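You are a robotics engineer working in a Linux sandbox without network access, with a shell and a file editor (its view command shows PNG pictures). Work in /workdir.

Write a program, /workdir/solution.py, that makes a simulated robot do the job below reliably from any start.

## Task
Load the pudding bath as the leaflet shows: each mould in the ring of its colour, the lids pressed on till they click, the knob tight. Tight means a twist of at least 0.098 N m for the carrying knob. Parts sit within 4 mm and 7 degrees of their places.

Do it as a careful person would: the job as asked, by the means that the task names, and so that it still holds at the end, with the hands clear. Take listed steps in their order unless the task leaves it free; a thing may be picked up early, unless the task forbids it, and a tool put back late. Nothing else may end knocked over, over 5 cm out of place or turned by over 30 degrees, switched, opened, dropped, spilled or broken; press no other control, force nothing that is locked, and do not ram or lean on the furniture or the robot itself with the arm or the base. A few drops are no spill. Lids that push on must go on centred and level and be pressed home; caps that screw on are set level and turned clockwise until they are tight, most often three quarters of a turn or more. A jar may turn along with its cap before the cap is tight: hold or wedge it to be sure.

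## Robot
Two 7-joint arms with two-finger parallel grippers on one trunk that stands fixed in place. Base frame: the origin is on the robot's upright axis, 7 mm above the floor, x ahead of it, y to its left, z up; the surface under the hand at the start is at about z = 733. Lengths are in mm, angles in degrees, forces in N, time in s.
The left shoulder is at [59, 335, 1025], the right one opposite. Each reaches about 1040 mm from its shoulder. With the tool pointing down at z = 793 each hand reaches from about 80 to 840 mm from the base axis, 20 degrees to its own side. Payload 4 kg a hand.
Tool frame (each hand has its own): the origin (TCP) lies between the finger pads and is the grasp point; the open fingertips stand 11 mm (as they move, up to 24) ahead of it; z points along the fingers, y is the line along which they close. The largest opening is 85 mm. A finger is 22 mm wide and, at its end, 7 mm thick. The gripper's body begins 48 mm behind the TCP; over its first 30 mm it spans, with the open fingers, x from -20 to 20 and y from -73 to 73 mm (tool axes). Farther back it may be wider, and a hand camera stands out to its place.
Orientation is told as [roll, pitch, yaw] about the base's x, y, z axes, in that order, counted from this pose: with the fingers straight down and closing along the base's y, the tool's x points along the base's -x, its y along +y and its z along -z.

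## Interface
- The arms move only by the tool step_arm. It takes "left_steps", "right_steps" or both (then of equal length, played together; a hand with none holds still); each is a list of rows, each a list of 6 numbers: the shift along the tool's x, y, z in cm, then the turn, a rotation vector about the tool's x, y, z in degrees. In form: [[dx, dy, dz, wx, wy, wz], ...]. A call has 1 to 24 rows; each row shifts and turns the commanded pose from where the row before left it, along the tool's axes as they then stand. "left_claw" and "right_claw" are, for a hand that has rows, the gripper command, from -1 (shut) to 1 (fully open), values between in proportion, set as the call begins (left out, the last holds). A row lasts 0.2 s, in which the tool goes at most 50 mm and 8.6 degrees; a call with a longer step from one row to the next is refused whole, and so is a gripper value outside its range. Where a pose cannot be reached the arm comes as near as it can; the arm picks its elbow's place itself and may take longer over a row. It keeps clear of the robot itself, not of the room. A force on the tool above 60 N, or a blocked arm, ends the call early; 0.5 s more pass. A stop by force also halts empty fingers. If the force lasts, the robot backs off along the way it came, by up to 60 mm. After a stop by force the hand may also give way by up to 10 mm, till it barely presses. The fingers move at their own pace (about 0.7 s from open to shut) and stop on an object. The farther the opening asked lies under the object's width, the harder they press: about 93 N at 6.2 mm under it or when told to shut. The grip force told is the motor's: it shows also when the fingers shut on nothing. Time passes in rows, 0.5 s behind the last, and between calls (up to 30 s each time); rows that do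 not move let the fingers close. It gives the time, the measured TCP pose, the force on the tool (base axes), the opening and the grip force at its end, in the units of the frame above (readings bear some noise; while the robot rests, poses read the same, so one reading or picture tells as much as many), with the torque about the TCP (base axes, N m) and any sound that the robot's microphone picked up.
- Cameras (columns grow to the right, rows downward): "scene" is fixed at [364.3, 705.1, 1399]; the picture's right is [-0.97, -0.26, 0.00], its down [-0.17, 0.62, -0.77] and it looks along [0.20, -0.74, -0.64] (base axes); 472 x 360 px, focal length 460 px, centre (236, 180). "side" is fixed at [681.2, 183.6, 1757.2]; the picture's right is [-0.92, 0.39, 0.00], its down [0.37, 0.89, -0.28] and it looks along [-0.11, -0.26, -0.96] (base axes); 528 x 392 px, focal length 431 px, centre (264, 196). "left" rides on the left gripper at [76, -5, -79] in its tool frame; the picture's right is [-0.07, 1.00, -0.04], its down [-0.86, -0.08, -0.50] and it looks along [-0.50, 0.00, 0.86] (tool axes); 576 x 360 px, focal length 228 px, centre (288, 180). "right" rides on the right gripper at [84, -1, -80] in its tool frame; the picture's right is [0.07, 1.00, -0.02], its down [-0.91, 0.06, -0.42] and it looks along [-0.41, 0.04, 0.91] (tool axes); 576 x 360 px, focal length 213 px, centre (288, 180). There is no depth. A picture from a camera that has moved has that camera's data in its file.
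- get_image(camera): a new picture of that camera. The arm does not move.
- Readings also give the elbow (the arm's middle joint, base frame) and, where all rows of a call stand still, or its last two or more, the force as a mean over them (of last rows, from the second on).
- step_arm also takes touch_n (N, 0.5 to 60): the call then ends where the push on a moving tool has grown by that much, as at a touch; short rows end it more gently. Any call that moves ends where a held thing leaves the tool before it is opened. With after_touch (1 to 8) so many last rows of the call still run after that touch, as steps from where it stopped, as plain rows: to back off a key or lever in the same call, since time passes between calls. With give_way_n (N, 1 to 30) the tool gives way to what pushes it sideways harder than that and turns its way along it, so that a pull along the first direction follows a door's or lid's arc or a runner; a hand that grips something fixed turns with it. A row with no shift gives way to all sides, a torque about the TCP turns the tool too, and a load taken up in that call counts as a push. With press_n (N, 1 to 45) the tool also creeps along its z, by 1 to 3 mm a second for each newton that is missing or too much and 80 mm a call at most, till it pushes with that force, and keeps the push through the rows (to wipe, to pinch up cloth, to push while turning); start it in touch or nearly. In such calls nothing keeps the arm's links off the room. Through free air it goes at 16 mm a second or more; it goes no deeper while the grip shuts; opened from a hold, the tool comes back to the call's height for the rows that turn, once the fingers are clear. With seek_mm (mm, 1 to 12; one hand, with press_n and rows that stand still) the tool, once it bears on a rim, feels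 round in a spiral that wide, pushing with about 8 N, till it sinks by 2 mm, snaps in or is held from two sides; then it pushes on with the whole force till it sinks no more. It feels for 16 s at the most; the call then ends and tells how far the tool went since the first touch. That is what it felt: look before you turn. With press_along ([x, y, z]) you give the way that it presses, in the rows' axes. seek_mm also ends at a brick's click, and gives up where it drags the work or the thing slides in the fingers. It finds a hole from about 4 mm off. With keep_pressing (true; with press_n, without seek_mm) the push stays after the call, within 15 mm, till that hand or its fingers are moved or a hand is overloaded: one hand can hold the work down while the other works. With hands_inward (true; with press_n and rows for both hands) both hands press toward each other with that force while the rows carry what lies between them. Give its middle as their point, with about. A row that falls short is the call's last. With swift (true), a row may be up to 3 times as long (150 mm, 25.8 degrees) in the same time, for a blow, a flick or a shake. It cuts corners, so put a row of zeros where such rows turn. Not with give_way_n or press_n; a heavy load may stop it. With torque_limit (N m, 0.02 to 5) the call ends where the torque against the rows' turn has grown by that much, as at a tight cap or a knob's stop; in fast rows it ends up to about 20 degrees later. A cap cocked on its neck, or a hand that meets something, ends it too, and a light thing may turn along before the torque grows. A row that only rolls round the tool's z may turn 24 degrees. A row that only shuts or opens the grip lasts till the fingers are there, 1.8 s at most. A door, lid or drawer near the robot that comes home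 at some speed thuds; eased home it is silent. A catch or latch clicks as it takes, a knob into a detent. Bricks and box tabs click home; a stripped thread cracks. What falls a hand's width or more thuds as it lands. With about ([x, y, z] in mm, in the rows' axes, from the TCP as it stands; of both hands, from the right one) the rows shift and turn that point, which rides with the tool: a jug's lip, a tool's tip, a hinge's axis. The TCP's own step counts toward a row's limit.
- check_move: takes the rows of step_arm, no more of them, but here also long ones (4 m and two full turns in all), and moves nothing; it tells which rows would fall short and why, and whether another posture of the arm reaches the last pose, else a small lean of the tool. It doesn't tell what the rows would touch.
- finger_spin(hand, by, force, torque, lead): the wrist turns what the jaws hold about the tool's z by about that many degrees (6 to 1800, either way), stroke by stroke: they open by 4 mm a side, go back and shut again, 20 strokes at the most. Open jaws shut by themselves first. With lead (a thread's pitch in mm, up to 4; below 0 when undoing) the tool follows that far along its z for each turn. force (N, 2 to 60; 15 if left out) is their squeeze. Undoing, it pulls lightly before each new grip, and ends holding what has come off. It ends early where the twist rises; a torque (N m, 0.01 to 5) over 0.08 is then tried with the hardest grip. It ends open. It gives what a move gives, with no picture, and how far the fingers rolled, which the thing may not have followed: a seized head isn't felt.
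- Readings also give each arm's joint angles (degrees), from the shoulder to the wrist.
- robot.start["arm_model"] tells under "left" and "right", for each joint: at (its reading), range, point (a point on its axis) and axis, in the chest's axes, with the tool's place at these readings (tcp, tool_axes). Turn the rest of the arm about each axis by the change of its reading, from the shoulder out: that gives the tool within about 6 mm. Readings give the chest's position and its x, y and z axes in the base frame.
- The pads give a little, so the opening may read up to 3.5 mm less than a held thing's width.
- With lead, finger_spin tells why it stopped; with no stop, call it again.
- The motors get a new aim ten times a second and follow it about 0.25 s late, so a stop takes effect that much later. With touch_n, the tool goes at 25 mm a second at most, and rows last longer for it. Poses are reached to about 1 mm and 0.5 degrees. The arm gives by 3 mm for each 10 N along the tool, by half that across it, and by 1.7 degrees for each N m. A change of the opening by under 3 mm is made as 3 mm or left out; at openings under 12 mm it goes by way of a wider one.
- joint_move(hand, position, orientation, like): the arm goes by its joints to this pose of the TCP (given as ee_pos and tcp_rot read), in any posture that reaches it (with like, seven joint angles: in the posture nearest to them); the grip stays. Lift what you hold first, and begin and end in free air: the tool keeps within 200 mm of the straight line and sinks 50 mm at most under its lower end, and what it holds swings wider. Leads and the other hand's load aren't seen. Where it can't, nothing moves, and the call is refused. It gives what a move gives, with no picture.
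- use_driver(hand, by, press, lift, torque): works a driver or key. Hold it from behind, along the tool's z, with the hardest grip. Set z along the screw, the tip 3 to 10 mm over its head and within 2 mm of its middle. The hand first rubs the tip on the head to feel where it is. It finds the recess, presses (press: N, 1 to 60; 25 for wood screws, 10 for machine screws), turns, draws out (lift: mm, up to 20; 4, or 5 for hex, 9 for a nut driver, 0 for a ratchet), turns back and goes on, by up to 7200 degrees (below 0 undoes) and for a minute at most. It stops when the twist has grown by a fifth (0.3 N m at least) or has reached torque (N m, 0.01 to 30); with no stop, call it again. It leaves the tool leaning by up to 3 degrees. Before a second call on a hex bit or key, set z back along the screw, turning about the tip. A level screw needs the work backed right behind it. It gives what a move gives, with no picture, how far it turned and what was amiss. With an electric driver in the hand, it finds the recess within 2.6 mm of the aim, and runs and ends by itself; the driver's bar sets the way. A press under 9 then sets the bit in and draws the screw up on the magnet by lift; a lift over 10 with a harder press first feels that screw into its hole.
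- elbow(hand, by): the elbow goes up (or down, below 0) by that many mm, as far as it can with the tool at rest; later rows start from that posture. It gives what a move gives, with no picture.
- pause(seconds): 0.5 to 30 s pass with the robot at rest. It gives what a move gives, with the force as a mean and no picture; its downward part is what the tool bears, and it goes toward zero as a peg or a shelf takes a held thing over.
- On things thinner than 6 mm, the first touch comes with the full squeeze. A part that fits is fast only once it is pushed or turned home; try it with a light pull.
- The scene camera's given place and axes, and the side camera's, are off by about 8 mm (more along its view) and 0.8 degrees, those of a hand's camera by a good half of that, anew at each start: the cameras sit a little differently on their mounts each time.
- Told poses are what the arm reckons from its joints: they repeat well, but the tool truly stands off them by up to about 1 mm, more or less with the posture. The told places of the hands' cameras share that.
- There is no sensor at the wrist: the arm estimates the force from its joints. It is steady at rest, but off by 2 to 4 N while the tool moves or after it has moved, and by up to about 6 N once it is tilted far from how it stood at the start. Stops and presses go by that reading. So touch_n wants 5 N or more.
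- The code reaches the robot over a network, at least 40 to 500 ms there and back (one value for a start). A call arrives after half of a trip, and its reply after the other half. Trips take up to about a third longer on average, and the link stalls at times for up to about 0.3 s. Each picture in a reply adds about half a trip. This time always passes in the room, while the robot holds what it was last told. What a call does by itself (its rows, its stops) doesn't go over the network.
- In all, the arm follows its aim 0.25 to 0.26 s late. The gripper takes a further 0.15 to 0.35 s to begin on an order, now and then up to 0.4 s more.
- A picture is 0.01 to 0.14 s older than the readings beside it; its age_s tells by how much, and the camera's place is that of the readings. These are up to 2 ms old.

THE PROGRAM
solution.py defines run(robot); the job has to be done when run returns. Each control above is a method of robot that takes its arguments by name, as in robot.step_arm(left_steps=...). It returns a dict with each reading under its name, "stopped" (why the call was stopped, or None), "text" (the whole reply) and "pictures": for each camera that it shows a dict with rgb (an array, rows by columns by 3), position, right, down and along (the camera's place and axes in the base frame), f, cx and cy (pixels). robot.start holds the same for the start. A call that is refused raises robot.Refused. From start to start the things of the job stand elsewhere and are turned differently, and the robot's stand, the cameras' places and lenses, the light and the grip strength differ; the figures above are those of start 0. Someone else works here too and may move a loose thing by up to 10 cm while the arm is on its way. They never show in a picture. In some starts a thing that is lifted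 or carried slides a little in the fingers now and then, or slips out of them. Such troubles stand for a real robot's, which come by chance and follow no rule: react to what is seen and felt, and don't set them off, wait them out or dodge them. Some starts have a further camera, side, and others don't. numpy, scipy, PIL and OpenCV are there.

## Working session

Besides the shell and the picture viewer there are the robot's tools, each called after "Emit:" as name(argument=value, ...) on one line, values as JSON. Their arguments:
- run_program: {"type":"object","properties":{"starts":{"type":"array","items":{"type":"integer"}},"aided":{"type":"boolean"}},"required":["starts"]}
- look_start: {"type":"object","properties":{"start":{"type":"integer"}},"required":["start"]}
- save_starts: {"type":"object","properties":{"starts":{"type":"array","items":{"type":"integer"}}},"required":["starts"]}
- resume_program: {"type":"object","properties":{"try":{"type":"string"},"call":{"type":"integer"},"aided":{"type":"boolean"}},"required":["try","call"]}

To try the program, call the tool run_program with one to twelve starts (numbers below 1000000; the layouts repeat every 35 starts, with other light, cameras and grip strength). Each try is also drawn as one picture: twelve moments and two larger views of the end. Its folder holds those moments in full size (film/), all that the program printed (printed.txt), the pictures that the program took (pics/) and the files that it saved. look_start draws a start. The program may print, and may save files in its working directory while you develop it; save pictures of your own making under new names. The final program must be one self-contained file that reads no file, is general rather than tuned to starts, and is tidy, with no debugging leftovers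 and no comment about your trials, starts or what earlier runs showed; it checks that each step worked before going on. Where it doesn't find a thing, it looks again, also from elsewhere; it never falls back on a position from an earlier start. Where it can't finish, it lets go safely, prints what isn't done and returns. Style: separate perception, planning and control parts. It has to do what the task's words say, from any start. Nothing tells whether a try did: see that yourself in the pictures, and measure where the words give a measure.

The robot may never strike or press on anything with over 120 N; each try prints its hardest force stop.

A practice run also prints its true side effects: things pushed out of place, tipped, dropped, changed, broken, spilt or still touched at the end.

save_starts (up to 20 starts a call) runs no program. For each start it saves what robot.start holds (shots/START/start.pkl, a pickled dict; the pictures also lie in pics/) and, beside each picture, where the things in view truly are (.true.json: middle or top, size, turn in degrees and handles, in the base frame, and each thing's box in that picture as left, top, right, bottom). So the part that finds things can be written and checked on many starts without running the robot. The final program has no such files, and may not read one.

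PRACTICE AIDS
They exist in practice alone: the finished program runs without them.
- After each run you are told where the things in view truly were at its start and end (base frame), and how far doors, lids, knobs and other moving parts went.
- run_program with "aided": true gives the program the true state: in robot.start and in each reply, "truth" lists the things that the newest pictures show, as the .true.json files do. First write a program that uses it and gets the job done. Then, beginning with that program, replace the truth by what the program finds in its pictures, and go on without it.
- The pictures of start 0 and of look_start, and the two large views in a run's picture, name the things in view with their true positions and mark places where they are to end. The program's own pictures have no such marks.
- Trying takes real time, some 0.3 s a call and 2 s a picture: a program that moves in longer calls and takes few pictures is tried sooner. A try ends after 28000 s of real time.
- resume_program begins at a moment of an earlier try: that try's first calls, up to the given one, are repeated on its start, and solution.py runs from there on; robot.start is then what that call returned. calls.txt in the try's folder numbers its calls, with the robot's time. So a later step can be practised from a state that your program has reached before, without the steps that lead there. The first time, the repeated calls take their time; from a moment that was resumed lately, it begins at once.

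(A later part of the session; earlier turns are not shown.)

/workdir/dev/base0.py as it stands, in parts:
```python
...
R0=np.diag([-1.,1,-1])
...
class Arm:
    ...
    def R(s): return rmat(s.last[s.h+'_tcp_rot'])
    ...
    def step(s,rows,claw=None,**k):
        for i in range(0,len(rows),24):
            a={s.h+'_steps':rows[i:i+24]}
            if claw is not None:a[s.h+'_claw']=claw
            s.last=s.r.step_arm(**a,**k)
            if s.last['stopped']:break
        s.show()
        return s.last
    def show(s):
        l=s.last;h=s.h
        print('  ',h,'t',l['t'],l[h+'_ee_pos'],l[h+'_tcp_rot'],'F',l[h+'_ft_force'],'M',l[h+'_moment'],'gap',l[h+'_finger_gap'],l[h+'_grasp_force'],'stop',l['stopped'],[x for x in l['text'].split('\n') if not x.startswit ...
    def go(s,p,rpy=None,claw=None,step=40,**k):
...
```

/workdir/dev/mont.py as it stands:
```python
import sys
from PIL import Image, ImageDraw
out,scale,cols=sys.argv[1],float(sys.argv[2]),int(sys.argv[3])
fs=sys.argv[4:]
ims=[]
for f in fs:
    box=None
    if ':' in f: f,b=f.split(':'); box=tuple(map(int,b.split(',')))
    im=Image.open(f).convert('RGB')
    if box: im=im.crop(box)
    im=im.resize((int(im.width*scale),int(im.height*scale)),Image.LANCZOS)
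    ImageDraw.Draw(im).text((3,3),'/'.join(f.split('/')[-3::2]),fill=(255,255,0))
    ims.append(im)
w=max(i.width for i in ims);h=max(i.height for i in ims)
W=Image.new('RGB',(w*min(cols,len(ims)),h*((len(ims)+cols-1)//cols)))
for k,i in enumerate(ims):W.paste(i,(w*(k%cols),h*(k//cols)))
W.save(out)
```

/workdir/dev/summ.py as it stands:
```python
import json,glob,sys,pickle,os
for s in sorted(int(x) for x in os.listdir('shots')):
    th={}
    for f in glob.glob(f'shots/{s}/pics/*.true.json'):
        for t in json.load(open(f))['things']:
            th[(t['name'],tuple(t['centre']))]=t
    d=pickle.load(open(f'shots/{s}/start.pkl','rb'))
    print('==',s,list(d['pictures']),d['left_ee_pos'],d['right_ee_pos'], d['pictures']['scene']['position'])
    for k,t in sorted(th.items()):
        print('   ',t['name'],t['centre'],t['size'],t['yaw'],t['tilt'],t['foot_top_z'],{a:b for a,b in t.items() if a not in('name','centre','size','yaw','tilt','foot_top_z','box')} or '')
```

```bash
cd /workdir; python3 dev/summ.py > dev/summ.txt; sed -n '/== 35/,$p' dev/summ.txt | grep -E "==|pan|rack|knob|red pud" | cut -c1-110; echo; grep -E "mould|knob|pan" dev/summ.txt | grep -vE "\.0 0 \[" ; python3 - <<'E'
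import re,collections
import numpy as np
P=collections.defaultdict(list)
for l in open('/workdir/dev/summ.txt'):
    m=re.match(r'\s+([a-z ]+) (\[.*?\]) (\[.*?\])',l)
    if m: P[m[1]].append(eval(m[2])+eval(m[3]))
for k,v in P.items():
    v=np.array(v); r=np.hypot(v[:,0]-59,np.abs(v[:,1])-335); print(k,len(v),v.min(0),v.max(0),r.max().round())
E
```

```text
== 35 ['scene', 'right', 'left', 'side'] [491.5, 231.5, 981.8] [483.2, -249.7, 1015.1] [ 855.7  434.8 1609. ]
    black iron pan [628.0, 10.0, 752.0] [330.0, 88.0, 38.0] -79.0 0 [733.0, 770.0] 
    carrying knob [806.0, -259.0, 746.0] [30.0, 30.0, 26.0] -172.0 0 [733.0, 759.0] 
    mould rack [752.0, -40.0, 778.0] [283.0, 68.0, 91.0] 95.0 0 [733.0, 824.0] 
    red pudding mould [581.0, -268.0, 756.0] [49.0, 49.0, 47.0] -68.0 0 [733.0, 780.0] 
== 36 ['scene', 'right', 'left', 'side'] [536.4, 85.6, 989.2] [456.2, -294.9, 1064.3] [  159.6 -1119.4  1632.6
    black iron pan [650.0, -138.0, 753.0] [330.0, 88.0, 38.0] -88.0 0 [734.0, 772.0] 
    carrying knob [581.0, 99.0, 747.0] [30.0, 30.0, 26.0] 101.0 0 [734.0, 760.0] 
    mould rack [769.0, -222.0, 780.0] [283.0, 68.0, 91.0] -97.0 0 [734.0, 825.0] 
    red pudding mould [547.0, -156.0, 758.0] [49.0, 49.0, 47.0] -1.0 0 [734.0, 781.0] 
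== 37 ['scene', 'right', 'left', 'side'] [556.3, 372.0, 1001.3] [436.8, -143.4, 1093.5] [  138.3 -1074.9  1981
    black iron pan [594.0, 108.0, 766.0] [326.0, 87.0, 37.0] -85.0 0 [747.0, 784.0] 
    carrying knob [859.0, -116.0, 760.0] [30.0, 30.0, 25.0] -39.0 0 [747.0, 773.0] 
    mould rack [752.0, 146.0, 792.0] [280.0, 67.0, 90.0] -84.0 0 [747.0, 837.0] 
    red pudding mould [503.0, 58.0, 770.0] [48.0, 48.0, 46.0] 2.0 0 [747.0, 793.0] 
== 38 ['scene', 'right', 'left', 'side'] [426.9, 171.3, 1075.4] [397.9, -230.9, 1102.8] [ 436.1 -488.  1615.2]
    black iron pan [698.0, 3.0, 771.0] [370.0, 99.0, 42.0] -90.0 0 [750.0, 792.0] 
    carrying knob [662.0, -289.0, 764.0] [34.0, 34.0, 29.0] -116.0 0 [750.0, 779.0] 
    mould rack [838.0, -49.0, 801.0] [318.0, 76.0, 102.0] -79.0 0 [750.0, 852.0] 
    red pudding mould [533.0, -187.0, 776.0] [55.0, 55.0, 53.0] -176.0 0 [750.0, 802.0] 
== 44 ['scene', 'right', 'left', 'side'] [523.1, 146.8, 1030.6] [469.4, -274.9, 1018.4] [ 409.2  662.6 1494.4]
    black iron pan [622.0, -50.0, 751.0] [368.0, 98.0, 42.0] -83.0 0 [730.0, 772.0] 
    carrying knob [855.0, -357.0, 744.0] [33.0, 33.0, 29.0] 85.0 0 [730.0, 759.0] 
    mould rack [732.0, 10.0, 781.0] [316.0, 75.0, 102.0] 92.0 0 [730.0, 832.0] 
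    red pudding mould [445.0, -17.0, 756.0] [54.0, 54.0, 52.0] 155.0 0 [730.0, 782.0] 
== 49 ['scene', 'right', 'left', 'side'] [517.0, 169.7, 999.4] [428.6, -166.2, 1096.3] [ 344.1 -840.6 1628.5]
    black iron pan [727.0, 64.0, 766.0] [358.0, 96.0, 41.0] -85.0 0 [746.0, 786.0] 
    carrying knob [756.0, -202.0, 760.0] [33.0, 33.0, 28.0] -147.0 0 [746.0, 774.0] 
    mould rack [835.0, 43.0, 795.0] [307.0, 73.0, 99.0] -87.0 0 [746.0, 844.0] 
    red pudding mould [605.0, -51.0, 771.0] [53.0, 53.0, 51.0] -79.0 0 [746.0, 797.0] 
== 52 ['scene', 'right', 'left', 'side'] [537.4, 82.0, 1005.6] [482.7, -249.8, 1067.8] [ 387.8 -818.5 1424.9]
    black iron pan [625.0, 45.0, 759.0] [328.0, 88.0, 37.0] 101.0 0 [740.0, 777.0] 
    carrying knob [434.0, -303.0, 753.0] [30.0, 30.0, 26.0] 34.0 0 [740.0, 766.0] 
    mould rack [770.0, 35.0, 785.0] [281.0, 67.0, 90.0] 93.0 0 [740.0, 830.0] 
    red pudding mould [513.0, -99.0, 763.0] [48.0, 48.0, 47.0] 70.0 0 [740.0, 787.0] 
== 70 ['scene', 'right', 'left', 'side'] [492.5, 228.7, 1042.6] [507.5, -195.5, 1007.8] [ 323.3  706.6 1378.7]
    black iron pan [628.0, 10.0, 752.0] [330.0, 88.0, 38.0] -79.0 0 [733.0, 770.0] 
    carrying knob [806.0, -259.0, 746.0] [30.0, 30.0, 26.0] -172.0 0 [733.0, 759.0] 
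    mould rack [752.0, -40.0, 778.0] [283.0, 68.0, 91.0] 95.0 0 [733.0, 824.0] 
    red pudding mould [581.0, -268.0, 756.0] [49.0, 49.0, 47.0] -68.0 0 [733.0, 780.0] 
== 87 ['scene', 'right', 'left', 'side'] [538.2, 72.9, 1049.9] [485.9, -368.7, 998.5] [ 803.6 -606.2 1597.7]
    black iron pan [625.0, 45.0, 759.0] [328.0, 88.0, 37.0] 101.0 0 [740.0, 777.0] 
    carrying knob [434.0, -303.0, 753.0] [30.0, 30.0, 26.0] 34.0 0 [740.0, 766.0] 
    mould rack [770.0, 35.0, 785.0] [281.0, 67.0, 90.0] 93.0 0 [740.0, 830.0] 
    red pudding mould [513.0, -99.0, 763.0] [48.0, 48.0, 47.0] 70.0 0 [740.0, 787.0] 
== 105 ['scene', 'right', 'left', 'side'] [439.9, 134.3, 1046.5] [487.7, -239.6, 1012.8] [ 242.6  659.2 1400.6
    black iron pan [628.0, 10.0, 752.0] [330.0, 88.0, 38.0] -79.0 0 [733.0, 770.0] 
    carrying knob [806.0, -259.0, 746.0] [30.0, 30.0, 26.0] -172.0 0 [733.0, 759.0] 
    mould rack [752.0, -40.0, 778.0] [283.0, 68.0, 91.0] 95.0 0 [733.0, 824.0] 
    red pudding mould [581.0, -268.0, 756.0] [49.0, 49.0, 47.0] -68.0 0 [733.0, 780.0] 

black iron pan 30 [ 575. -139.  751.  326.   87.   37.] [727. 108. 771. 370.  99.  42.] 721.0
blue pudding mould 30 [ 346. -402.  756.   48.   48.   46.] [796. 266. 776.  55.  55.  53.] 753.0
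carrying knob 30 [ 434. -357.  744.   30.   30.   25.] [859. 277. 764.  34.  34.  29.] 829.0
green pudding mould 30 [ 371. -224.  756.   48.   48.   46.] [672. 290. 776.  55.  55.  53.] 654.0
lime pick 81 [ 477. -484.  763.   28.    6.   56.] [ 767. -227.  783.   30.    6.   61.] 712.0
mould lid 120 [ 378. -437.  744.   55.   55.   24.] [841. 375. 763.  63.  63.  27.] 785.0
mould rack 30 [ 697. -223.  778.  280.   67.   90.] [838. 146. 801. 318.  76. 102.] 830.0
red pudding mould 30 [ 416. -268.  756.   48.   48.   46.] [831. 206. 776.  55.  55.  53.] 778.0
tasting spoon 57 [ 467. -526.  776.   18.    6.   81.] [ 724. -279.  796.   20.    7.   88.] 679.0
yellow pudding mould 30 [ 347. -337.  756.   48.   48.   46.] [841. 317. 776.  55.  55.  53.] 786.0
orange pudding pot 3 [ 569. -552.  766.   46.   46.   49.] [ 605. -379.  772.   47.   47.   53.] 588.0
spoon caddy 4 [ 601. -460.  747.   96.  148.   19.] [ 683. -313.  756.  101.  156.   20.] 624.0
```

```bash
cd /workdir; cat >> dev/base0.py <<'E'
def ori(yaw,tilt=0):
    # tilt>0: the fingers lean toward the camera's side (camera rises)
    return Rot.from_euler('z',yaw,degrees=True).as_matrix()@R0@Rot.from_euler('y',tilt,degrees=True).as_matrix()
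def goy(A,p,yaw,tilt=0,claw=None,step=40,settle=2,**k):
    p=np.array(p,float); p0=A.p; Ra=A.R
    y0=np.degrees(np.arctan2(-Ra[0,1],Ra[1,1])); c=150 if A.h=='left' else -150
    y0=(y0-c+180)%360-180+c
    t0=np.degrees(np.arcsin(Ra[2,0]))
    n=int(max(1,np.ceil(np.linalg.norm(p-p0)/step),np.ceil(np.hypot(yaw-y0,tilt-t0)/7.8)))
    rows=[];Rc=Ra
    for i in range(1,n+1):
        Rn=ori(y0+(yaw-y0)*i/n,t0+(tilt-t0)*i/n)
        rows.append(list(map(float,np.r_[Rc.T@(p-p0)/n/10,Rot.from_matrix(Rc.T@Rn).as_rotvec(degrees=True)])));Rc=Rn
    print('goy',np.round(p,1),yaw,tilt,claw,k)
    return A.step(rows+[[0.]*6]*settle,claw,**k)
E
cat dev/base0.py > solution.py; cat >> solution.py <<'E'
def run(robot):
    L=Arm(robot,'left');Rr=Arm(robot,'right')
    V=[]
    def pic(A):
        r=A.pic(); V.append((A.h,r['pictures'][A.h],{k:v for k,v in A.last.items() if k!='pictures'}))
    goy(Rr,[450,-400,1000],-60)
    for p,y,t in [([700,0,900],0,-10),([660,0,900],45,0),([660,30,900],90,0),([660,0,880],135,10),([700,-20,900],160,20),([730,-30,860],180,30),([640,0,860],180,25),([640,-20,900],225,10),([620,-40,900],270,0),([560,50,850],270,0),([509,135,820],180,0),([509,135,820],90,0),([509,135,830],90,-25),([527,289,830],90,0),([527,289,780],90,0),([527,289,790],150,-28),([527,289,790],180,28),([600,250,900],150,0)]:
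        goy(L,p,y,t); pic(L)
    robot.get_image(camera='scene');robot.get_image(camera='side')
    for c in (0.5,0.2,-0.2,-0.6,-1):
        L.step([[0.]*6],c); pic(L)
    robot.get_image(camera='scene');robot.get_image(camera='side')
    goy(L,[450,400,1000],150,claw=1)
    for p,y,t in [([700,-80,900],0,-10),([660,-60,900],-45,0),([660,-60,900],-90,0),([660,-40,880],-135,10),([700,-40,900],-160,20),([730,-40,860],-180,30),([640,0,860],-180,25),([640,-20,900],-225,10),([620,0,900],-270,0),([780,-259,880],-175,20),([806,-259,790],-175,20),([806,-259,775],-175,10),([780,-259,900],-175,20)]:
        goy(Rr,p,y,t); pic(Rr)
    pickle.dump(V,open('views.pkl','wb'))
E
```

```text
(no output)
```

Emit:
run_program(starts=[0])

```text
start 0: the program ran to its end; ended at 81 s after 78 calls; force stops 0; side effects: none; picture: runs/004_start0/film.png
truly, at the start (base frame, mm): black iron pan middle [628.0, 10.0, 752.0], turned -79.0 degrees; mould rack middle [752.0, -40.0, 778.0], turned 95.0 degrees; red pudding mould middle [581.0, -268.0, 756.0], turned -68.0 degrees; yellow pudding mould middle [433.0, -20.0, 756.0], turned -83.0 degrees; green pudding mould middle [399.0, 92.0, 756.0], turned 169.0 degrees; blue pudding mould middle [509.0, 135.0, 756.0], turned -50.0 degrees; mould lid middle [527.0, 289.0, 745.0], turned -3.0 degrees; mould lid middle [657.0, 248.0, 745.0], turned 160.0 degrees; mould lid middle [540.0, -86.0, 745.0], turned 82.0 degrees; mould lid middle [511.0, -168.0, 745.0], turned 150.0 degrees; carrying knob middle [806.0, -259.0, 746.0], turned -172.0 degrees; lime pick middle [635.0, -331.0, 768.0], turned -57.0 degrees; lime pick middle [587.0, -363.0, 768.0], turned -57.0 degrees; lime pick middle [682.0, -300.0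, 768.0], turned -57.0 degrees; tasting spoon middle [616.0, -407.0, 781.0], turned -57.0 degrees; tasting spoon middle [664.0, -376.0, 781.0], turned -57.0 degrees
truly, at the end (base frame, mm): black iron pan middle [628.0, 10.0, 752.0], turned -79.0 degrees; mould rack middle [752.0, -40.0, 778.0], turned 95.0 degrees; red pudding mould middle [581.0, -268.0, 756.0], turned -68.0 degrees; yellow pudding mould middle [433.0, -20.0, 756.0], turned -83.0 degrees; green pudding mould middle [399.0, 92.0, 756.0], turned 169.0 degrees; blue pudding mould middle [509.0, 135.0, 756.0], turned -50.0 degrees; mould lid middle [527.0, 289.0, 745.0], turned -3.0 degrees; mould lid middle [657.0, 248.0, 745.0], turned 160.0 degrees; mould lid middle [540.0, -86.0, 745.0], turned 82.0 degrees; mould lid middle [511.0, -168.0, 745.0], turned 150.0 degrees; carrying knob middle [806.0, -259.0, 746.0], turned -172.0 degrees; lime pick middle [682.0, -300.0, 768.0], turned -57.0 degrees; tasting spoon middle [712.0, -344.0, 781.0], turned -57.0 degrees; lime pick middle [635.0, -331.0, 768.0], turned -57.0 degrees; tasting spoon middle [664.0, -376.0, 781.0], turned -57.0 degrees; spoon caddy middle [648.0, -351.0, 743.0], turned -57.0 degrees
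 None {}
   right t 60.2 [660.6, -60.3, 900.2] [-0.3, 0.1, -89.7] F [-0.5, 0.5, -0.9] M [-0.34, -0.09, 0.23] gap 85.2 0.0 stop None ["right joints allow a turn about the tool's z of: [250.0, -130.0]"]
goy [660. -40. 880.] -135 10 None {}
   right t 62.4 [659.3, -40.2, 879.5] [0.1, 10.2, -135.1] F [-0.1, -0.5, -0.5] M [0.03, -0.02, 0.19] gap 85.2 0.0 stop None ["right joints allow a turn about the tool's z of: [220.0, -180.0]"]
goy [700. -40. 900.] -160 20 None {}
   right t 64.2 [700.5, -40.1, 900.2] [0.1, 20.2, -160.2] F [-1.0, 0.6, -1.6] M [-0.07, -0.1, 0.1] gap 85.2 0.0 stop None ["right joints allow a turn about the tool's z of: [200.0, -210.0]"]
goy [730. -40. 860.] -180 30 None {}
   right t 65.9 [730.1, -39.6, 860.0] [0.1, 29.8, -179.5] F [-1.8, 0.8, -2.3] M [0.03, -0.42, 0.02] gap 85.2 0.1 stop None ["right joints allow a turn about the tool's z of: [180.0, -240.0]"]
goy [640.   0. 860.] -180 25 None {}
   right t 67.5 [640.4, 0.5, 860.2] [-0.1, 25.0, 179.7] F [-1.2, 0.1, -0.7] M [0.0, -0.25, 0.15] gap 85.2 0.0 stop None ["right joints allow a turn about the tool's z of: [180.0, -250.0]"]
goy [640. -20. 900.] -225 10 None {}
   right t 70.0 [639.5, -19.7, 899.8] [0.2, 10.2, 135.1] F [-0.9, 0.7, -1.3] M [-0.14, -0.04, 0.08] gap 85.2 0.1 stop None ["right joints allow a turn about the tool's z of: [120.0, -270.0]"]
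goy [620.   0. 900.] -270 0 None {}
   right t 72.2 [620.4, -0.5, 900.4] [0.3, -0.3, 89.8] F [-0.8, 0.7, 1.5] M [-0.11, -0.02, 0.2] gap 85.2 0.0 stop None ["right joints allow a turn about the tool's z of: [70.0, -310.0]"]
goy [ 780. -259.  880.] -175 20 None {}
   right t 75.9 [780.6, -258.5, 880.9] [0.3, 20.5, -174.8] F [-1.2, 0.7, -0.8] M [0.01, -0.24, 0.0] gap 85.2 0.0 stop None ["right joints allow a turn about the tool's z of: [200.0, -200.0]"]
goy [ 806. -259.  790.] -175 20 None {}
   right t 77.5 [805.8, -259.1, 790.2] [-0.1, 19.9, -175.0] F [-0.8, 0.6, -0.5] M [0.1, -0.22, 0.01] gap 85.2 0.1 stop None ["right joints allow a turn about the tool's z of: [200.0, -200.0]"]
goy [ 806. -259.  775.] -175 10 None {}
   right t 79.0 [805.6, -258.8, 774.6] [-0.1, 10.1, -175.0] F [-0.6, -1.0, -0.3] M [0.01, -0.08, 0.14] gap 85.2 0.1 stop None ["right joints allow a turn about the tool's z of: [190.0, -190.0]"]
goy [ 780. -259.  900.] -175 20 None {}
   right t 80.8 [780.0, -258.8, 900.5] [0.2, 19.8, -174.9] F [-0.7, 0.6, -0.7] M [-0.09, -0.29, 0.01] gap 85.2 0.1 stop None ["right joints allow a turn about the tool's z of: [200.0, -200.0]"]
```

```bash
cd /workdir; ls runs/004_start0; grep -c "out of reach" runs/004_start0/printed.txt; P=runs/004_start0/pics; ls $P/*.png | xargs -n1 basename | tr '\n' ' '; F=($(ls $P/*_left.png)); G=($(ls $P/*_right.png)); python3 dev/mont.py dev/a.png 1.1 3 ${F[3]} ${F[6]} ${F[7]} ${F[9]} ${F[13]} ${F[16]} ${F[17]} ${F[23]} ${G[12]}
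```

```text
calls.txt
film
film.png
pics
printed.txt
solution.py
views.pkl
0
000_left.png 000_right.png 000_scene.png 000_side.png 004_left.png 006_left.png 008_left.png 011_left.png 013_left.png 015_left.png 018_left.png 020_left.png 022_left.png 025_left.png 027_left.png 030_left.png 032_left.png 034_left.png 037_left.png 039_left.png 042_left.png 044_left.png 045_scene.png 046_side.png 048_left.png 050_left.png 052_left.png 054_left.png 057_left.png 058_scene.png 059_side.png 063_right.png 065_right.png 067_right.png 070_right.png 072_right.png 074_right.png 077_right.png 079_right.png 081_right.png 084_right.png 086_right.png 088_right.png 090_right.png 
```

View /workdir/dev/a.png

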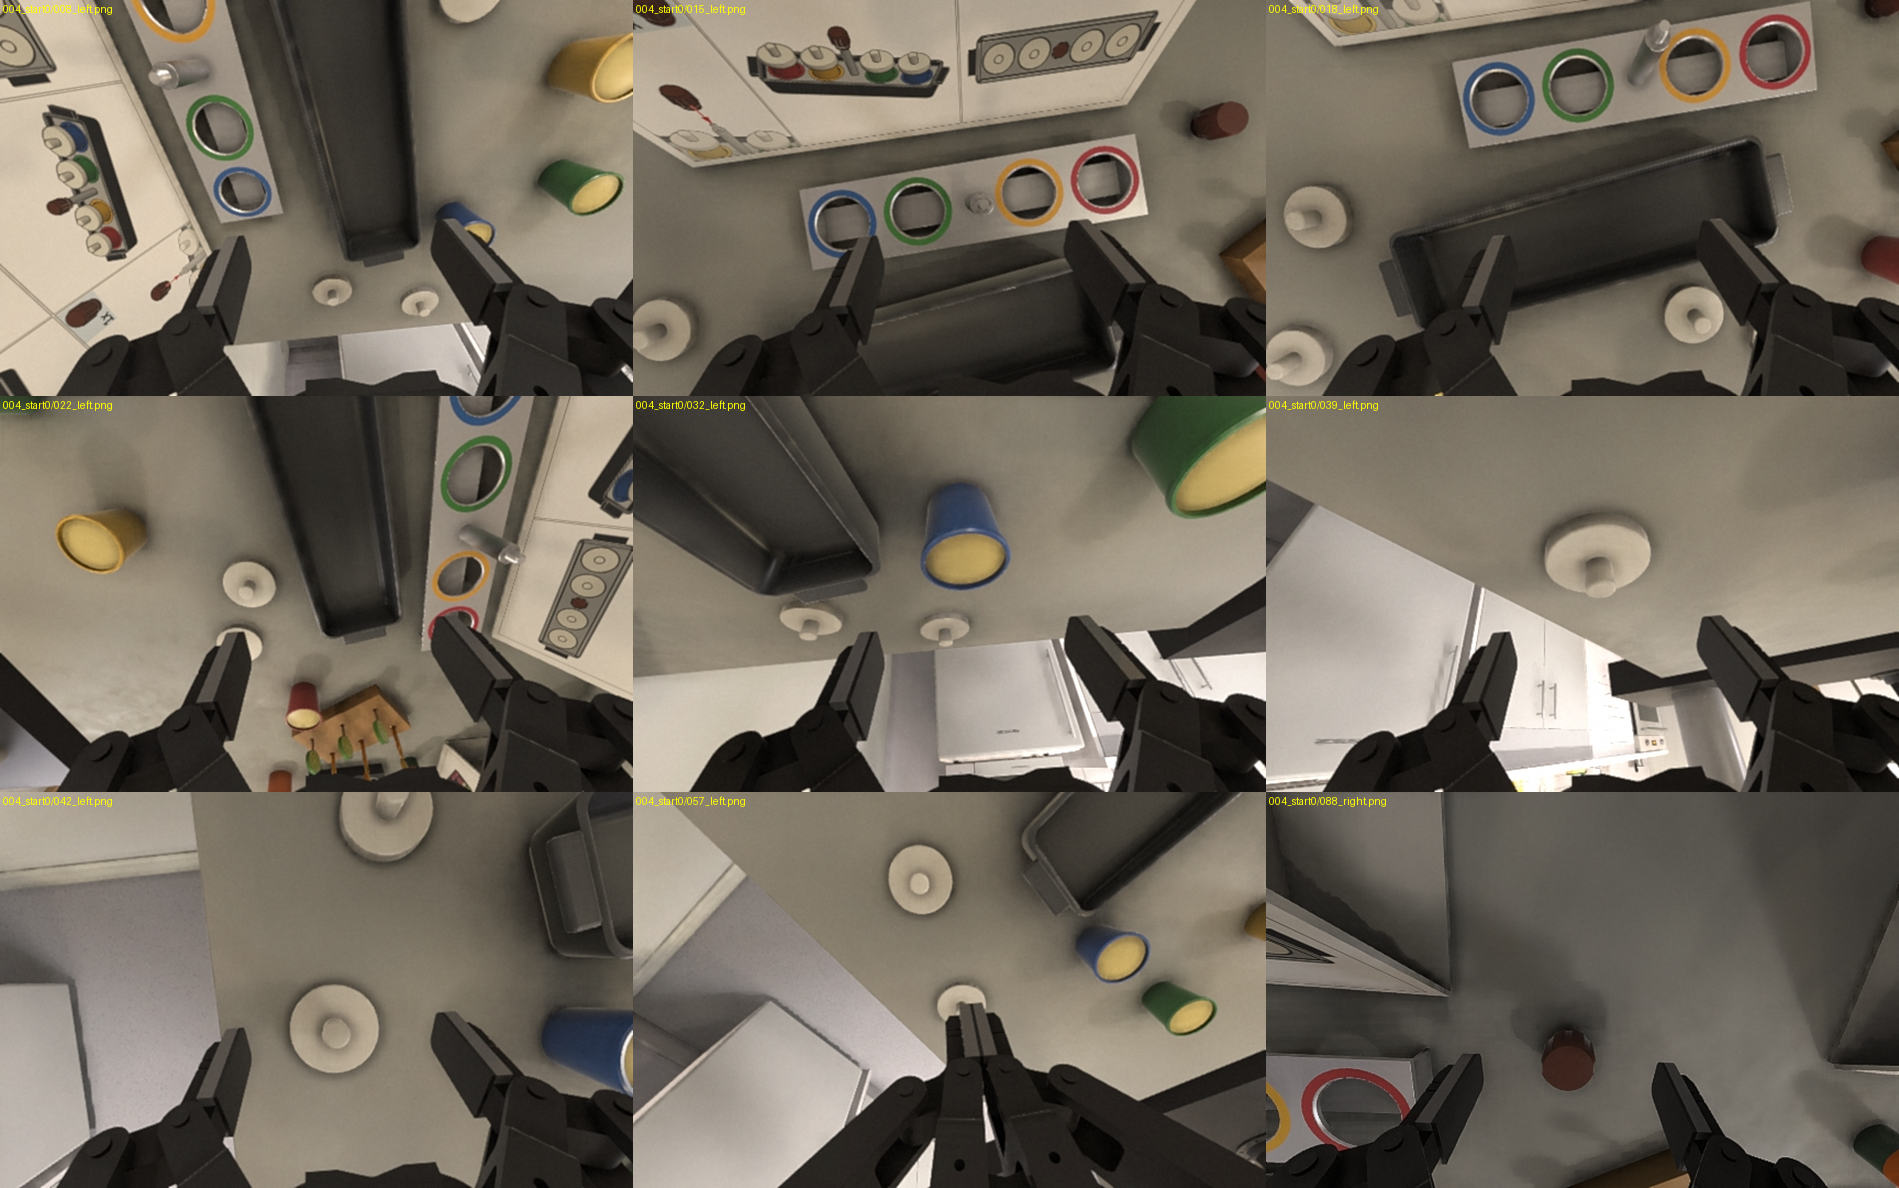

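```bash
cd /workdir; cat > dev/geo.py <<'E'
import numpy as np, pickle, cv2
from scipy.spatial.transform import Rotation as Rot
from scipy.optimize import least_squares
from scipy.ndimage import map_coordinates
R0=np.diag([-1.,1,-1])
def rmat(rpy): return Rot.from_euler('xyz',rpy,degrees=True).as_matrix()@R0
class V:
    def __init__(s,h,pic,rd):
        s.h=h;s.rgb=pic['rgb'];s.p0=np.array(pic['position']);A=np.array([pic['right'],pic['down'],pic['along']]).T
        u,_,vt=np.linalg.svd(A);s.A0=u@vt;s.f=pic['f'];s.c=np.array([pic['cx'],pic['cy']])-.5;s.rd=rd
        s.tp=np.array(rd[h+'_ee_pos']);s.tR=rmat(rd[h+'_tcp_rot'])
        s.im=s.rgb.astype(np.float32)
    def proj(s,P,c):
        A=s.A0@Rot.from_rotvec(c[3:6],degrees=True).as_matrix();p=s.p0+s.A0@c[:3]
        q=(P-p)@A;x=q[...,:2]/q[...,2:]
        if len(c)>6: x=x*(1+c[6]/100+c[7]/100*(x**2).sum(-1,keepdims=True))
        return x*s.f+s.c+(c[8:10] if len(c)>8 else 0)
    def ray(s,uv,c):
        A=s.A0@Rot.from_rotvec(c[3:6],degrees=True).as_matrix();p=s.p0+s.A0@c[:3]
        uv=np.asarray(uv,float)
        return p,np.concatenate([(uv-s.c)/s.f,np.ones(uv.shape[:-1]+(1,))],-1)@A.T
    def back(s,uv,z,c):
        p,d=s.ray(uv,c);return p+d*((z-p[2])/d[...,2:])
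    def samp(s,uv):
        return np.stack([map_coordinates(s.im[...,k],[uv[...,1],uv[...,0]],order=1,cval=np.nan) for k in range(3)],-1)
def circ(c,r,n=48):
    a=np.arange(n)*2*np.pi/n
    return np.asarray(c)+r*np.c_[np.cos(a),np.sin(a),0*a]
def normals(uv):
    t=np.roll(uv,-1,0)-np.roll(uv,1,0);n=np.c_[t[:,1],-t[:,0]];n/=np.linalg.norm(n,axis=1,keepdims=True)
    if (n*(uv-uv.mean(0))).sum()<0:n=-n
    return n
E
cat > dev/g1.py <<'E'
from geo import *
Vs=[V(*v) for v in pickle.load(open('../runs/004_start0/views.pkl','rb'))]
for v in Vs[:9]+Vs[23:28]: print(v.h,(v.tR.T@(v.p0-v.tp)).round(2),Rot.from_matrix(v.tR.T@v.A0).as_rotvec(degrees=True).round(2))
use=Vs[:9]+Vs[23:32]
W=np.array([[1,-1,0],[.5,.5,-1],[-.5,1,-.5],[-1,0,1.]])
def rings(x):
    d=np.array([np.cos(np.radians(x[3])),np.sin(np.radians(x[3])),0])
    return [circ(x[:3]+d*o,x[6]) for o in (-x[5],-x[4],x[4],x[5])]
for NC in (6,8,10):
  x=np.r_[752,-40,762,95,44,104,27,np.zeros(2*NC)]
  cam=lambda x,v:x[7:7+NC] if v.h=='left' else x[7+NC:]
  for w in (10,6,3,2,2):
    obs=[]
    for v in use:
        for k,P in enumerate(rings(x)):
            uv=v.proj(P,cam(x,v));n=normals(uv);t=np.arange(-w-1,w+1.01,.25)
            S=v.samp(uv[:,None]+t[None,:,None]*n[:,None])@W[k]
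            g=S[:,:-8]-S[:,8:];ok=np.isfinite(g).all(1);g=np.nan_to_num(g)
            i=g.argmax(1);m=g.max(1);ok&=(m>12)
            ww=np.clip(g-.7*m[:,None],0,None)*(abs(np.arange(g.shape[1])-i[:,None])<6);tt=(ww*t[4:-4]).sum(1)/(ww.sum(1)+1e-9)
            obs.append((v,k,ok,uv+n*tt[:,None],n))
    def res(x):
        Rg=rings(x)
        return np.concatenate([((v.proj(Rg[k],cam(x,v))-e)*n).sum(1)[ok] for v,k,ok,e,n in obs])
    r=least_squares(res,x,loss='cauchy',f_scale=max(.3,w/6));x=r.x
  print(len(r.fun),np.median(abs(r.fun)).round(3),x[:7].round(2),x[7:7+NC].round(2),x[7+NC:].round(2))
  if NC==6:
    np.save('cal0.npy',x)
    for v in use:
        ob=[o for o in obs if o[0] is v]
        def r1(d):
            y=x.copy();y[:3]+=d;Rg=rings(y)
            return np.concatenate([((v.proj(Rg[k],cam(x,v))-e)*n).sum(1)[ok] for v,k,ok,e,n in ob])
        q=least_squares(r1,np.zeros(3),loss='cauchy',f_scale=.3);print(v.h,q.x.round(2),np.median(abs(q.fun)).round(2),len(q.fun))
E
cd dev; time python3 g1.py
```

```text
left [ 76.24  -5.19 -78.58] [-25.12 -22.76  92.18]
left [ 76.22  -4.92 -78.61] [-25.12 -22.8   92.17]
left [ 76.33  -4.76 -78.48] [-25.1  -22.87  92.19]
left [ 76.53  -5.14 -78.83] [-25.01 -22.84  92.17]
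left [ 76.33  -4.75 -78.63] [-24.97 -22.91  92.19]
left [ 76.23  -4.99 -78.44] [-24.93 -22.84  92.16]
left [ 76.52  -4.88 -78.49] [-25.   -22.81  92.2 ]
left [ 76.36  -4.59 -78.92] [-24.96 -22.82  92.18]
left [ 76.23  -4.77 -78.97] [-25.   -22.73  92.28]
right [ 84.33  -1.16 -79.92] [-20.48 -17.62  84.96]
right [ 84.57  -1.29 -79.95] [-20.46 -17.64  84.91]
right [ 84.65  -1.38 -80.05] [-20.35 -17.56  84.88]
right [ 84.65  -1.25 -79.98] [-20.33 -17.58  84.87]
right [ 84.47  -1.16 -80.17] [-20.31 -17.64  84.92]
3159 0.267 [751.17 -39.55 758.76  95.06  46.62 109.98  28.09] [-4.18  1.04  1.16  0.24 -0.28 -0.11] [ 1.92 -1.14  0.23  0.27 -0.3   0.08]
left [ 0.63 -0.11 -0.2 ] 0.07 192
left [ 0.23 -0.07 -0.16] 0.07 192
left [ 0.16  0.11 -0.14] 0.06 118
left [ 0.19  0.03 -0.26] 0.06 122
left [ 0.6   0.07 -0.31] 0.07 192
left [ 0.32 -0.11 -1.11] 0.11 184
left [ 0.14 -0.13 -0.25] 0.06 192
left [ 0.38 -0.46 -0.4 ] 0.07 164
left [ 0.48 -0.68 -0.22] 0.12 144
right [-1.41  0.35  0.98] 0.11 192
right [-1.29  0.49  0.93] 0.11 192
right [-0.49  0.85  0.68] 0.08 178
right [-0.07  0.34  0.18] 0.07 188
right [-0.44  0.23  0.71] 0.08 192
right [-0.18  0.15  0.96] 0.13 191
right [-0.85 -0.23 -0.08] 0.12 192
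right [-0.96 -0.54  1.11] 0.14 172
right [-1.81 -0.78  0.94] 0.15 162
3159 0.242 [751.37 -39.57 758.63  95.1   46.64 110.06  28.1 ] [-4.35  0.62  0.04  0.14 -0.24 -0.14  0.38  0.07] [ 2.1  -0.34  7.2   0.53 -0.33  0.07 -3.05 -0.27]
3155 0.213 [750.94 -39.2  757.52  95.22  46.82 110.45  28.24] [-7.35  4.91 -7.32 -0.47 -0.24 -0.18  3.96 -0.27 -2.99  6.69] [-0.    0.64  2.2   0.62 -0.07 -0.06 -0.56  0.1  -0.55  0.41]
real	0m8.468s
user	0m15.399s
sys	0m0.280s
```

```bash
cd /workdir/dev; cat >> geo.py <<'E'
W=np.array([[1,-1,0],[.5,.5,-1],[-.5,1,-.5],[-1,0,1.]])
def rings(x):
    d=np.array([np.cos(np.radians(x[3])),np.sin(np.radians(x[3])),0])
    return [circ(x[:3]+d*o,x[6]) for o in (-x[5],-x[4],x[4],x[5])]
def edges(v,uv,n,w,wt,thr=12):
    t=np.arange(-w-1,w+1.01,.25)
    S=v.samp(uv[:,None]+t[None,:,None]*n[:,None])@wt
    g=S[:,:-8]-S[:,8:];ok=np.isfinite(g).all(1);g=np.nan_to_num(g)
    i=g.argmax(1);m=g.max(1);ok&=(m>thr)
    ww=np.clip(g-.7*m[:,None],0,None)*(abs(np.arange(g.shape[1])-i[:,None])<6);tt=(ww*t[4:-4]).sum(1)/(ww.sum(1)+1e-9)
    return ok,uv+n*tt[:,None]
def calib(use,x0):
  x=np.r_[x0,np.zeros(6)]
  for w in (10,6,3,2,2):
    obs=[]
    for v in use:
        for k,P in enumerate(rings(x)):
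            uv=v.proj(P,x[7:]);n=normals(uv);ok,e=edges(v,uv,n,w,W[k]);obs.append((v,k,ok,e,n))
    def res(x):
        Rg=rings(x)
        return np.concatenate([((v.proj(Rg[k],x[7:])-e)*n).sum(1)[ok] for v,k,ok,e,n in obs])
    r=least_squares(res,x,loss='cauchy',f_scale=max(.3,w/6));x=r.x
  print(len(r.fun),np.median(abs(r.fun)).round(3),x.round(2))
  return x
def overlay(v,c,curves,Z=6,pad=12,size=None):
    uvs=[v.proj(P,c) for P in curves];a=np.concatenate(uvs)
    lo=np.floor(a.min(0)-pad).astype(int);hi=np.ceil(a.max(0)+pad).astype(int)
    if size: Z=min(size[0]/(hi-lo)[0],size[1]/(hi-lo)[1])
    M=np.array([[Z,0,-lo[0]*Z],[0,Z,-lo[1]*Z]],float)
    im=cv2.warpAffine(v.rgb,M,size or tuple(((hi-lo)*Z).astype(int)),flags=cv2.INTER_CUBIC)
    im=np.clip(im*(235/np.percentile(im,99.5)),0,255).astype(np.uint8)
    for uv in uvs:
        for q in (uv-lo)*Z: cv2.circle(im,(int(round(q[0])),int(round(q[1]))),1,(255,0,255),-1)
    return im
def save(ims,cols,fn):
    while len(ims)%cols: ims.append(ims[0]*0)
    cv2.imwrite(fn,np.vstack([np.hstack(ims[i:i+cols]) for i in range(0,len(ims),cols)])[...,::-1])
E
cat > g2.py <<'E'
from geo import *
np.set_printoptions(suppress=True,linewidth=200)
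Vs=[V(*v) for v in pickle.load(open('../runs/004_start0/views.pkl','rb'))]
xl=calib(Vs[:9],[752,-40,759,95,46.6,110,28]);xr=calib(Vs[23:32],[752,-40,759,95,46.6,110,28])
np.save('cal0.npy',[xl,xr])
def fitc(vs,c,x,wt,thr=8,ws=(5,3,2,1.5)):
    x=np.array(x,float)
    for w in ws:
        obs=[]
        for v in vs:
            P=circ(x[:3],x[3]);uv=v.proj(P,c);n=normals(uv);ok,e=edges(v,uv,n,w,np.array(wt),thr)
            ok&=(((P-x[:3])*(P-v.p0)).sum(1)>0)
            obs.append((v,ok,e,n))
        r=least_squares(lambda x:np.concatenate([((v.proj(circ(x[:3],x[3]),c)-e)*n).sum(1)[ok] for v,ok,e,n in obs]),x,loss='cauchy',f_scale=.3);x=r.x
    print(x.round(2),len(r.fun),np.median(abs(r.fun)).round(2));return x
c=xl[7:]
print('mould');m=fitc(Vs[10:13]+Vs[17:18],c,[509,135,779,24.5],W[3])
print('pud');fitc(Vs[10:13]+Vs[17:18],c,[509,135,776,21],W[1])
print('lid');l=fitc(Vs[13:18],c,[527,289,742,28],[.33,.33,.33])
print('stem');fitc(Vs[13:18],c,[l[0],l[1],757,7.5],[.33,.33,.33],3,(2,1.5,1.5))
print('knob');k=fitc(Vs[32:36]+Vs[27:29],xr[7:],[806,-259,759,14],W[0])
ims=[]
for v in (Vs[11],Vs[12],Vs[17]): ims.append(overlay(v,c,[circ(m[:3],m[3]),circ([m[0],m[1],733],18)],size=(450,400)))
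for v in (Vs[14],Vs[15],Vs[16]): ims.append(overlay(v,c,[circ(l[:3],l[3]),circ([l[0],l[1],733],28),circ([l[0],l[1],757],7.5,16),circ(l[:3],7.5,16)],size=(450,400)))
for v in (Vs[34],Vs[28],Vs[33]): ims.append(overlay(v,xr[7:],[circ(k[:3],k[3],24),circ([k[0],k[1],733],15,24)],size=(450,400)))
for v in (Vs[1],Vs[8],Vs[5]): ims.append(overlay(v,c,[circ(xl[:3],7.5,16),circ([xl[0],xl[1],813],7.5,16),circ([xl[0],xl[1],824],4.5,12)],size=(450,400)))
save(ims,3,'a.png')
E
python3 g2.py
```

```text
1501 0.096 [751.91 -39.61 758.26  95.25  46.75 110.31  28.15  -4.59  -0.03   0.48   0.01  -0.18  -0.25]
1657 0.097 [750.8  -39.08 757.44  95.28  46.9  110.63  28.32  -0.01   0.03   0.99   0.57   0.05  -0.13]
mould
[508.78 135.66 779.44  24.16] 111 0.14
pud
[508.58 135.51 776.36  21.93] 110 0.19
lid
[526.72 289.13 741.17  27.5 ] 151 0.14
stem
[526.62 288.86 757.13   7.52] 128 0.19
knob
[ 804.74 -257.65  756.89   13.79] 169 0.3
```

View /workdir/dev/a.png

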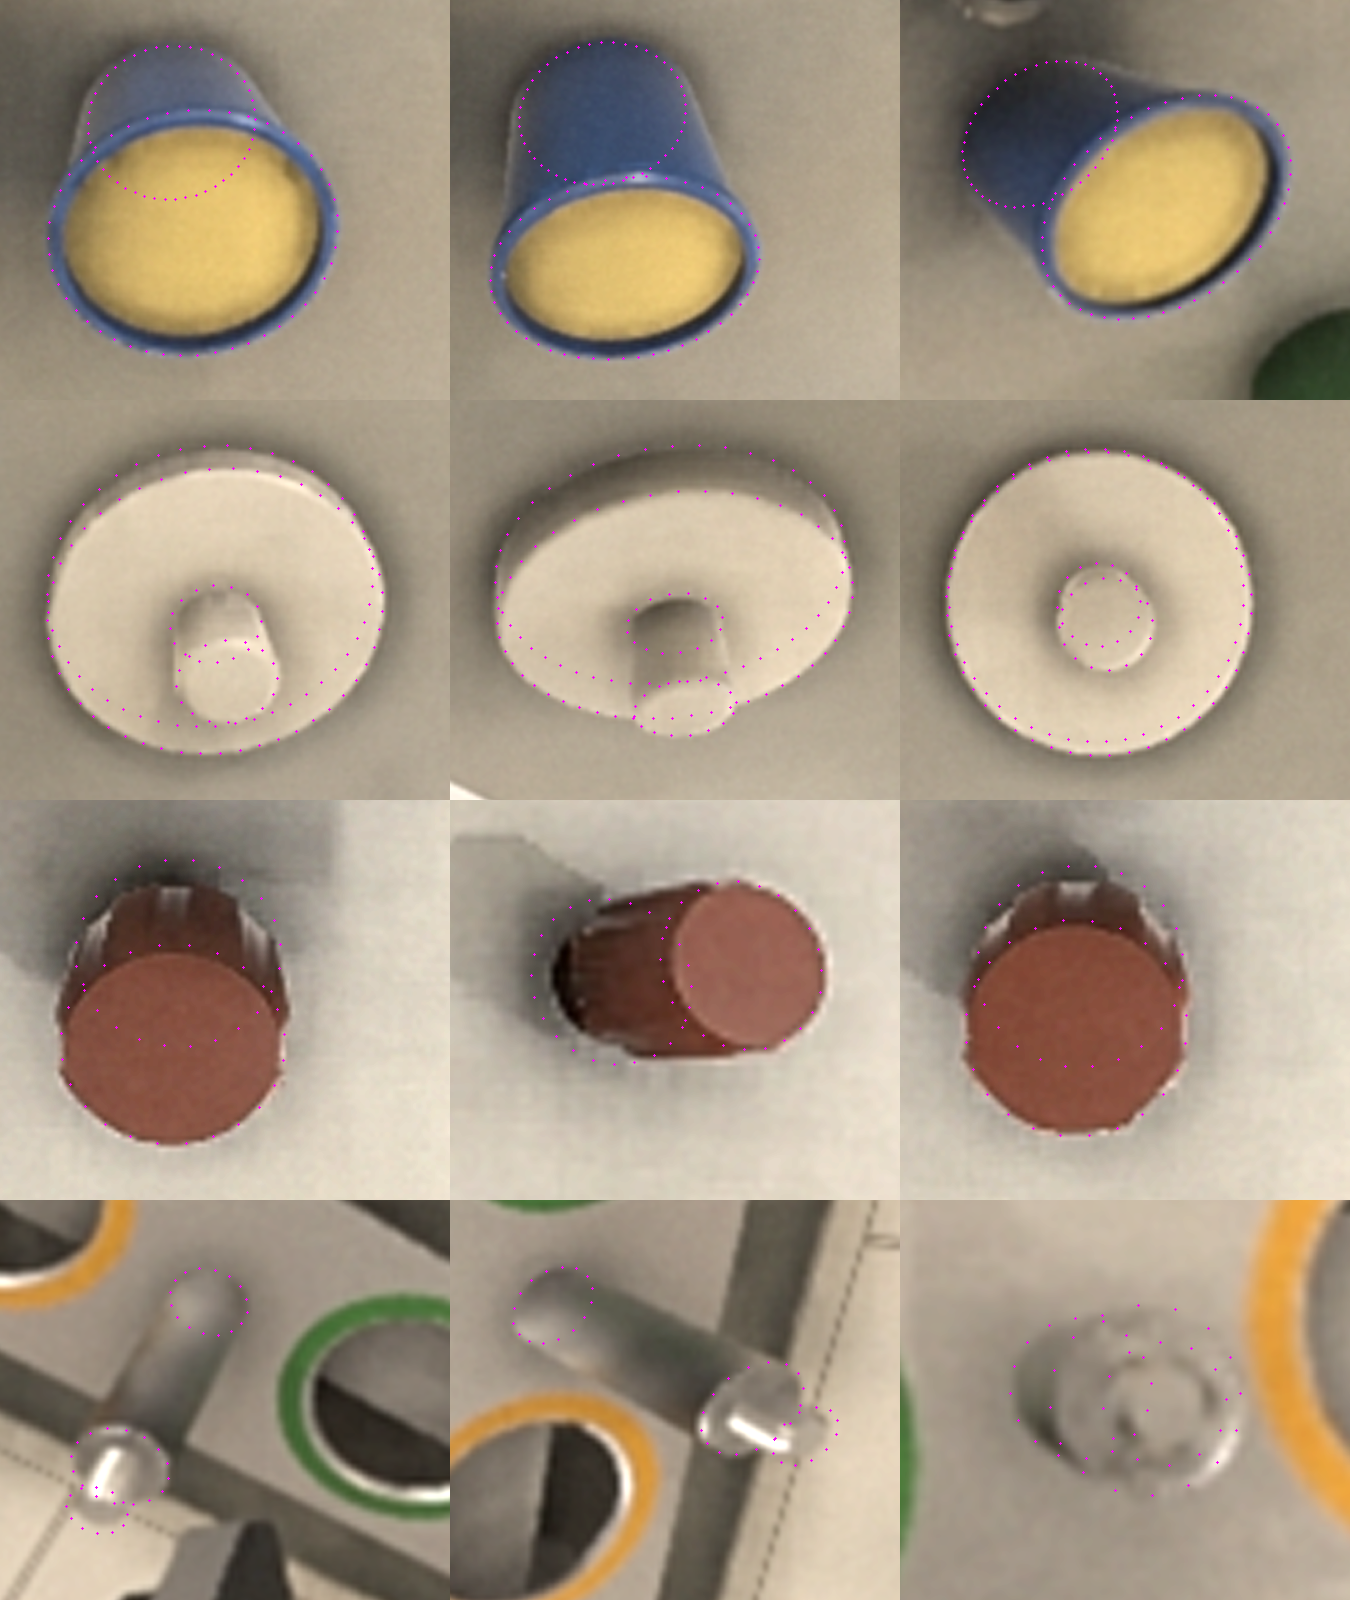

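```bash
cd /workdir; grep -o "gap [0-9.]* [0-9.]*" runs/004_start0/printed.txt | sed -n 19,26p; cat >> dev/base0.py <<'E'
def cl(g): return float(np.clip(g/42.5-1,-1,1))
Z=[[0.]*6]
def T(last,name):
    return [t for t in last['truth'] if t['name']==name]
def pt(last,*names):
    for t in last['truth']:
        if any(n in t['name'] for n in names): print('     TRUE',t['name'],t['centre'],t['yaw'],t['tilt'],t['foot_top_z'],{a:b for a,b in t.items() if a not in('name','centre','size','yaw','tilt','foot_top_z','box')} or '')
VV=[]
def pic(A):
    r=A.pic(); VV.append((A.h,r['pictures'][A.h],{k:v for k,v in A.last.items() if k!='pictures'})); pickle.dump(VV,open('views.pkl','wb')); return r
E
sed -i "s/if not x.startswith(('left_','right_','chest','t:'))/if not x.startswith(('left_','right_','chest','t:')) and 'joints allow' not in x/" dev/base0.py
cat dev/base0.py > solution.py; cat >> solution.py <<'E'
def run(robot):
    L=Arm(robot,'left');R=Arm(robot,'right')
    goy(L,[450,400,950],90)
    goy(R,[752,-40,890],-160,12,cl(45));pic(R)
    goy(R,[752,-40,800],-160,12,step=10);pic(R)
    R.step(Z,cl(10));pt(pic(R),'rack')
    goy(R,[752,-40,850],-160,12,step=10);pt(pic(R),'rack')
    goy(R,[628,10,850],-154,12,step=20);pt(pic(R),'rack');robot.get_image(camera='scene')
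    goy(R,[628,10,795],-154,12,step=4,touch_n=6);pt(pic(R),'rack','pan')
    R.step(Z*3);R.step(Z*3)
    R.step(Z,cl(45));pt(pic(R),'rack','pan')
    goy(R,[628,10,900],-154,12);pt(pic(R),'rack','pan')
    goy(R,[450,-400,950],-90)
    rk=T(R.last,'mould rack')[0];c=np.array(rk['centre'][:2]);a=np.radians(rk['yaw']);d=np.array([np.cos(a),np.sin(a)])
    for A,n,o,yaw,sq in((L,'blue',110.3,101,2),(L,'green',46.7,281,4),(R,'yellow',-46.7,-259,3),(R,'red',-110.3,-79,3)):
        if n=='yellow': goy(L,[450,400,950],180)
        m=np.array(T(robot.start,n+' pudding mould')[0]['centre'][:2]);q=c+d*o
        y0=yaw if n!='red' else -60
        goy(A,[*m,860],y0,0,cl(66));pic(A)
        goy(A,[*m,785],y0,0,step=10);pic(A)
        A.step(Z,cl(48.5-sq));pt(pic(A),n)
        goy(A,[*m,850],y0,0,step=10);pt(pic(A),n)
        goy(A,[*q,850],yaw,0,step=25);pt(pic(A),n)
        goy(A,[*q,820],yaw,0,step=10);pt(pic(A),n)
        goy(A,[*q,780],yaw,0,step=4,touch_n=6);pt(pic(A),n);robot.get_image(camera='scene')
        A.step(Z,cl(60));pt(pic(A),n)
        goy(A,[*q,880],yaw,0,step=20);pt(pic(A),n,'rack')
E
```

```text
gap 85.2 0.1
gap 64.5 0.0
gap 51.3 0.0
gap 34.5 0.1
gap 17.1 0.0
gap 0.0 67.6
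gap 84.9 0.0
gap 85.2 0.0
```

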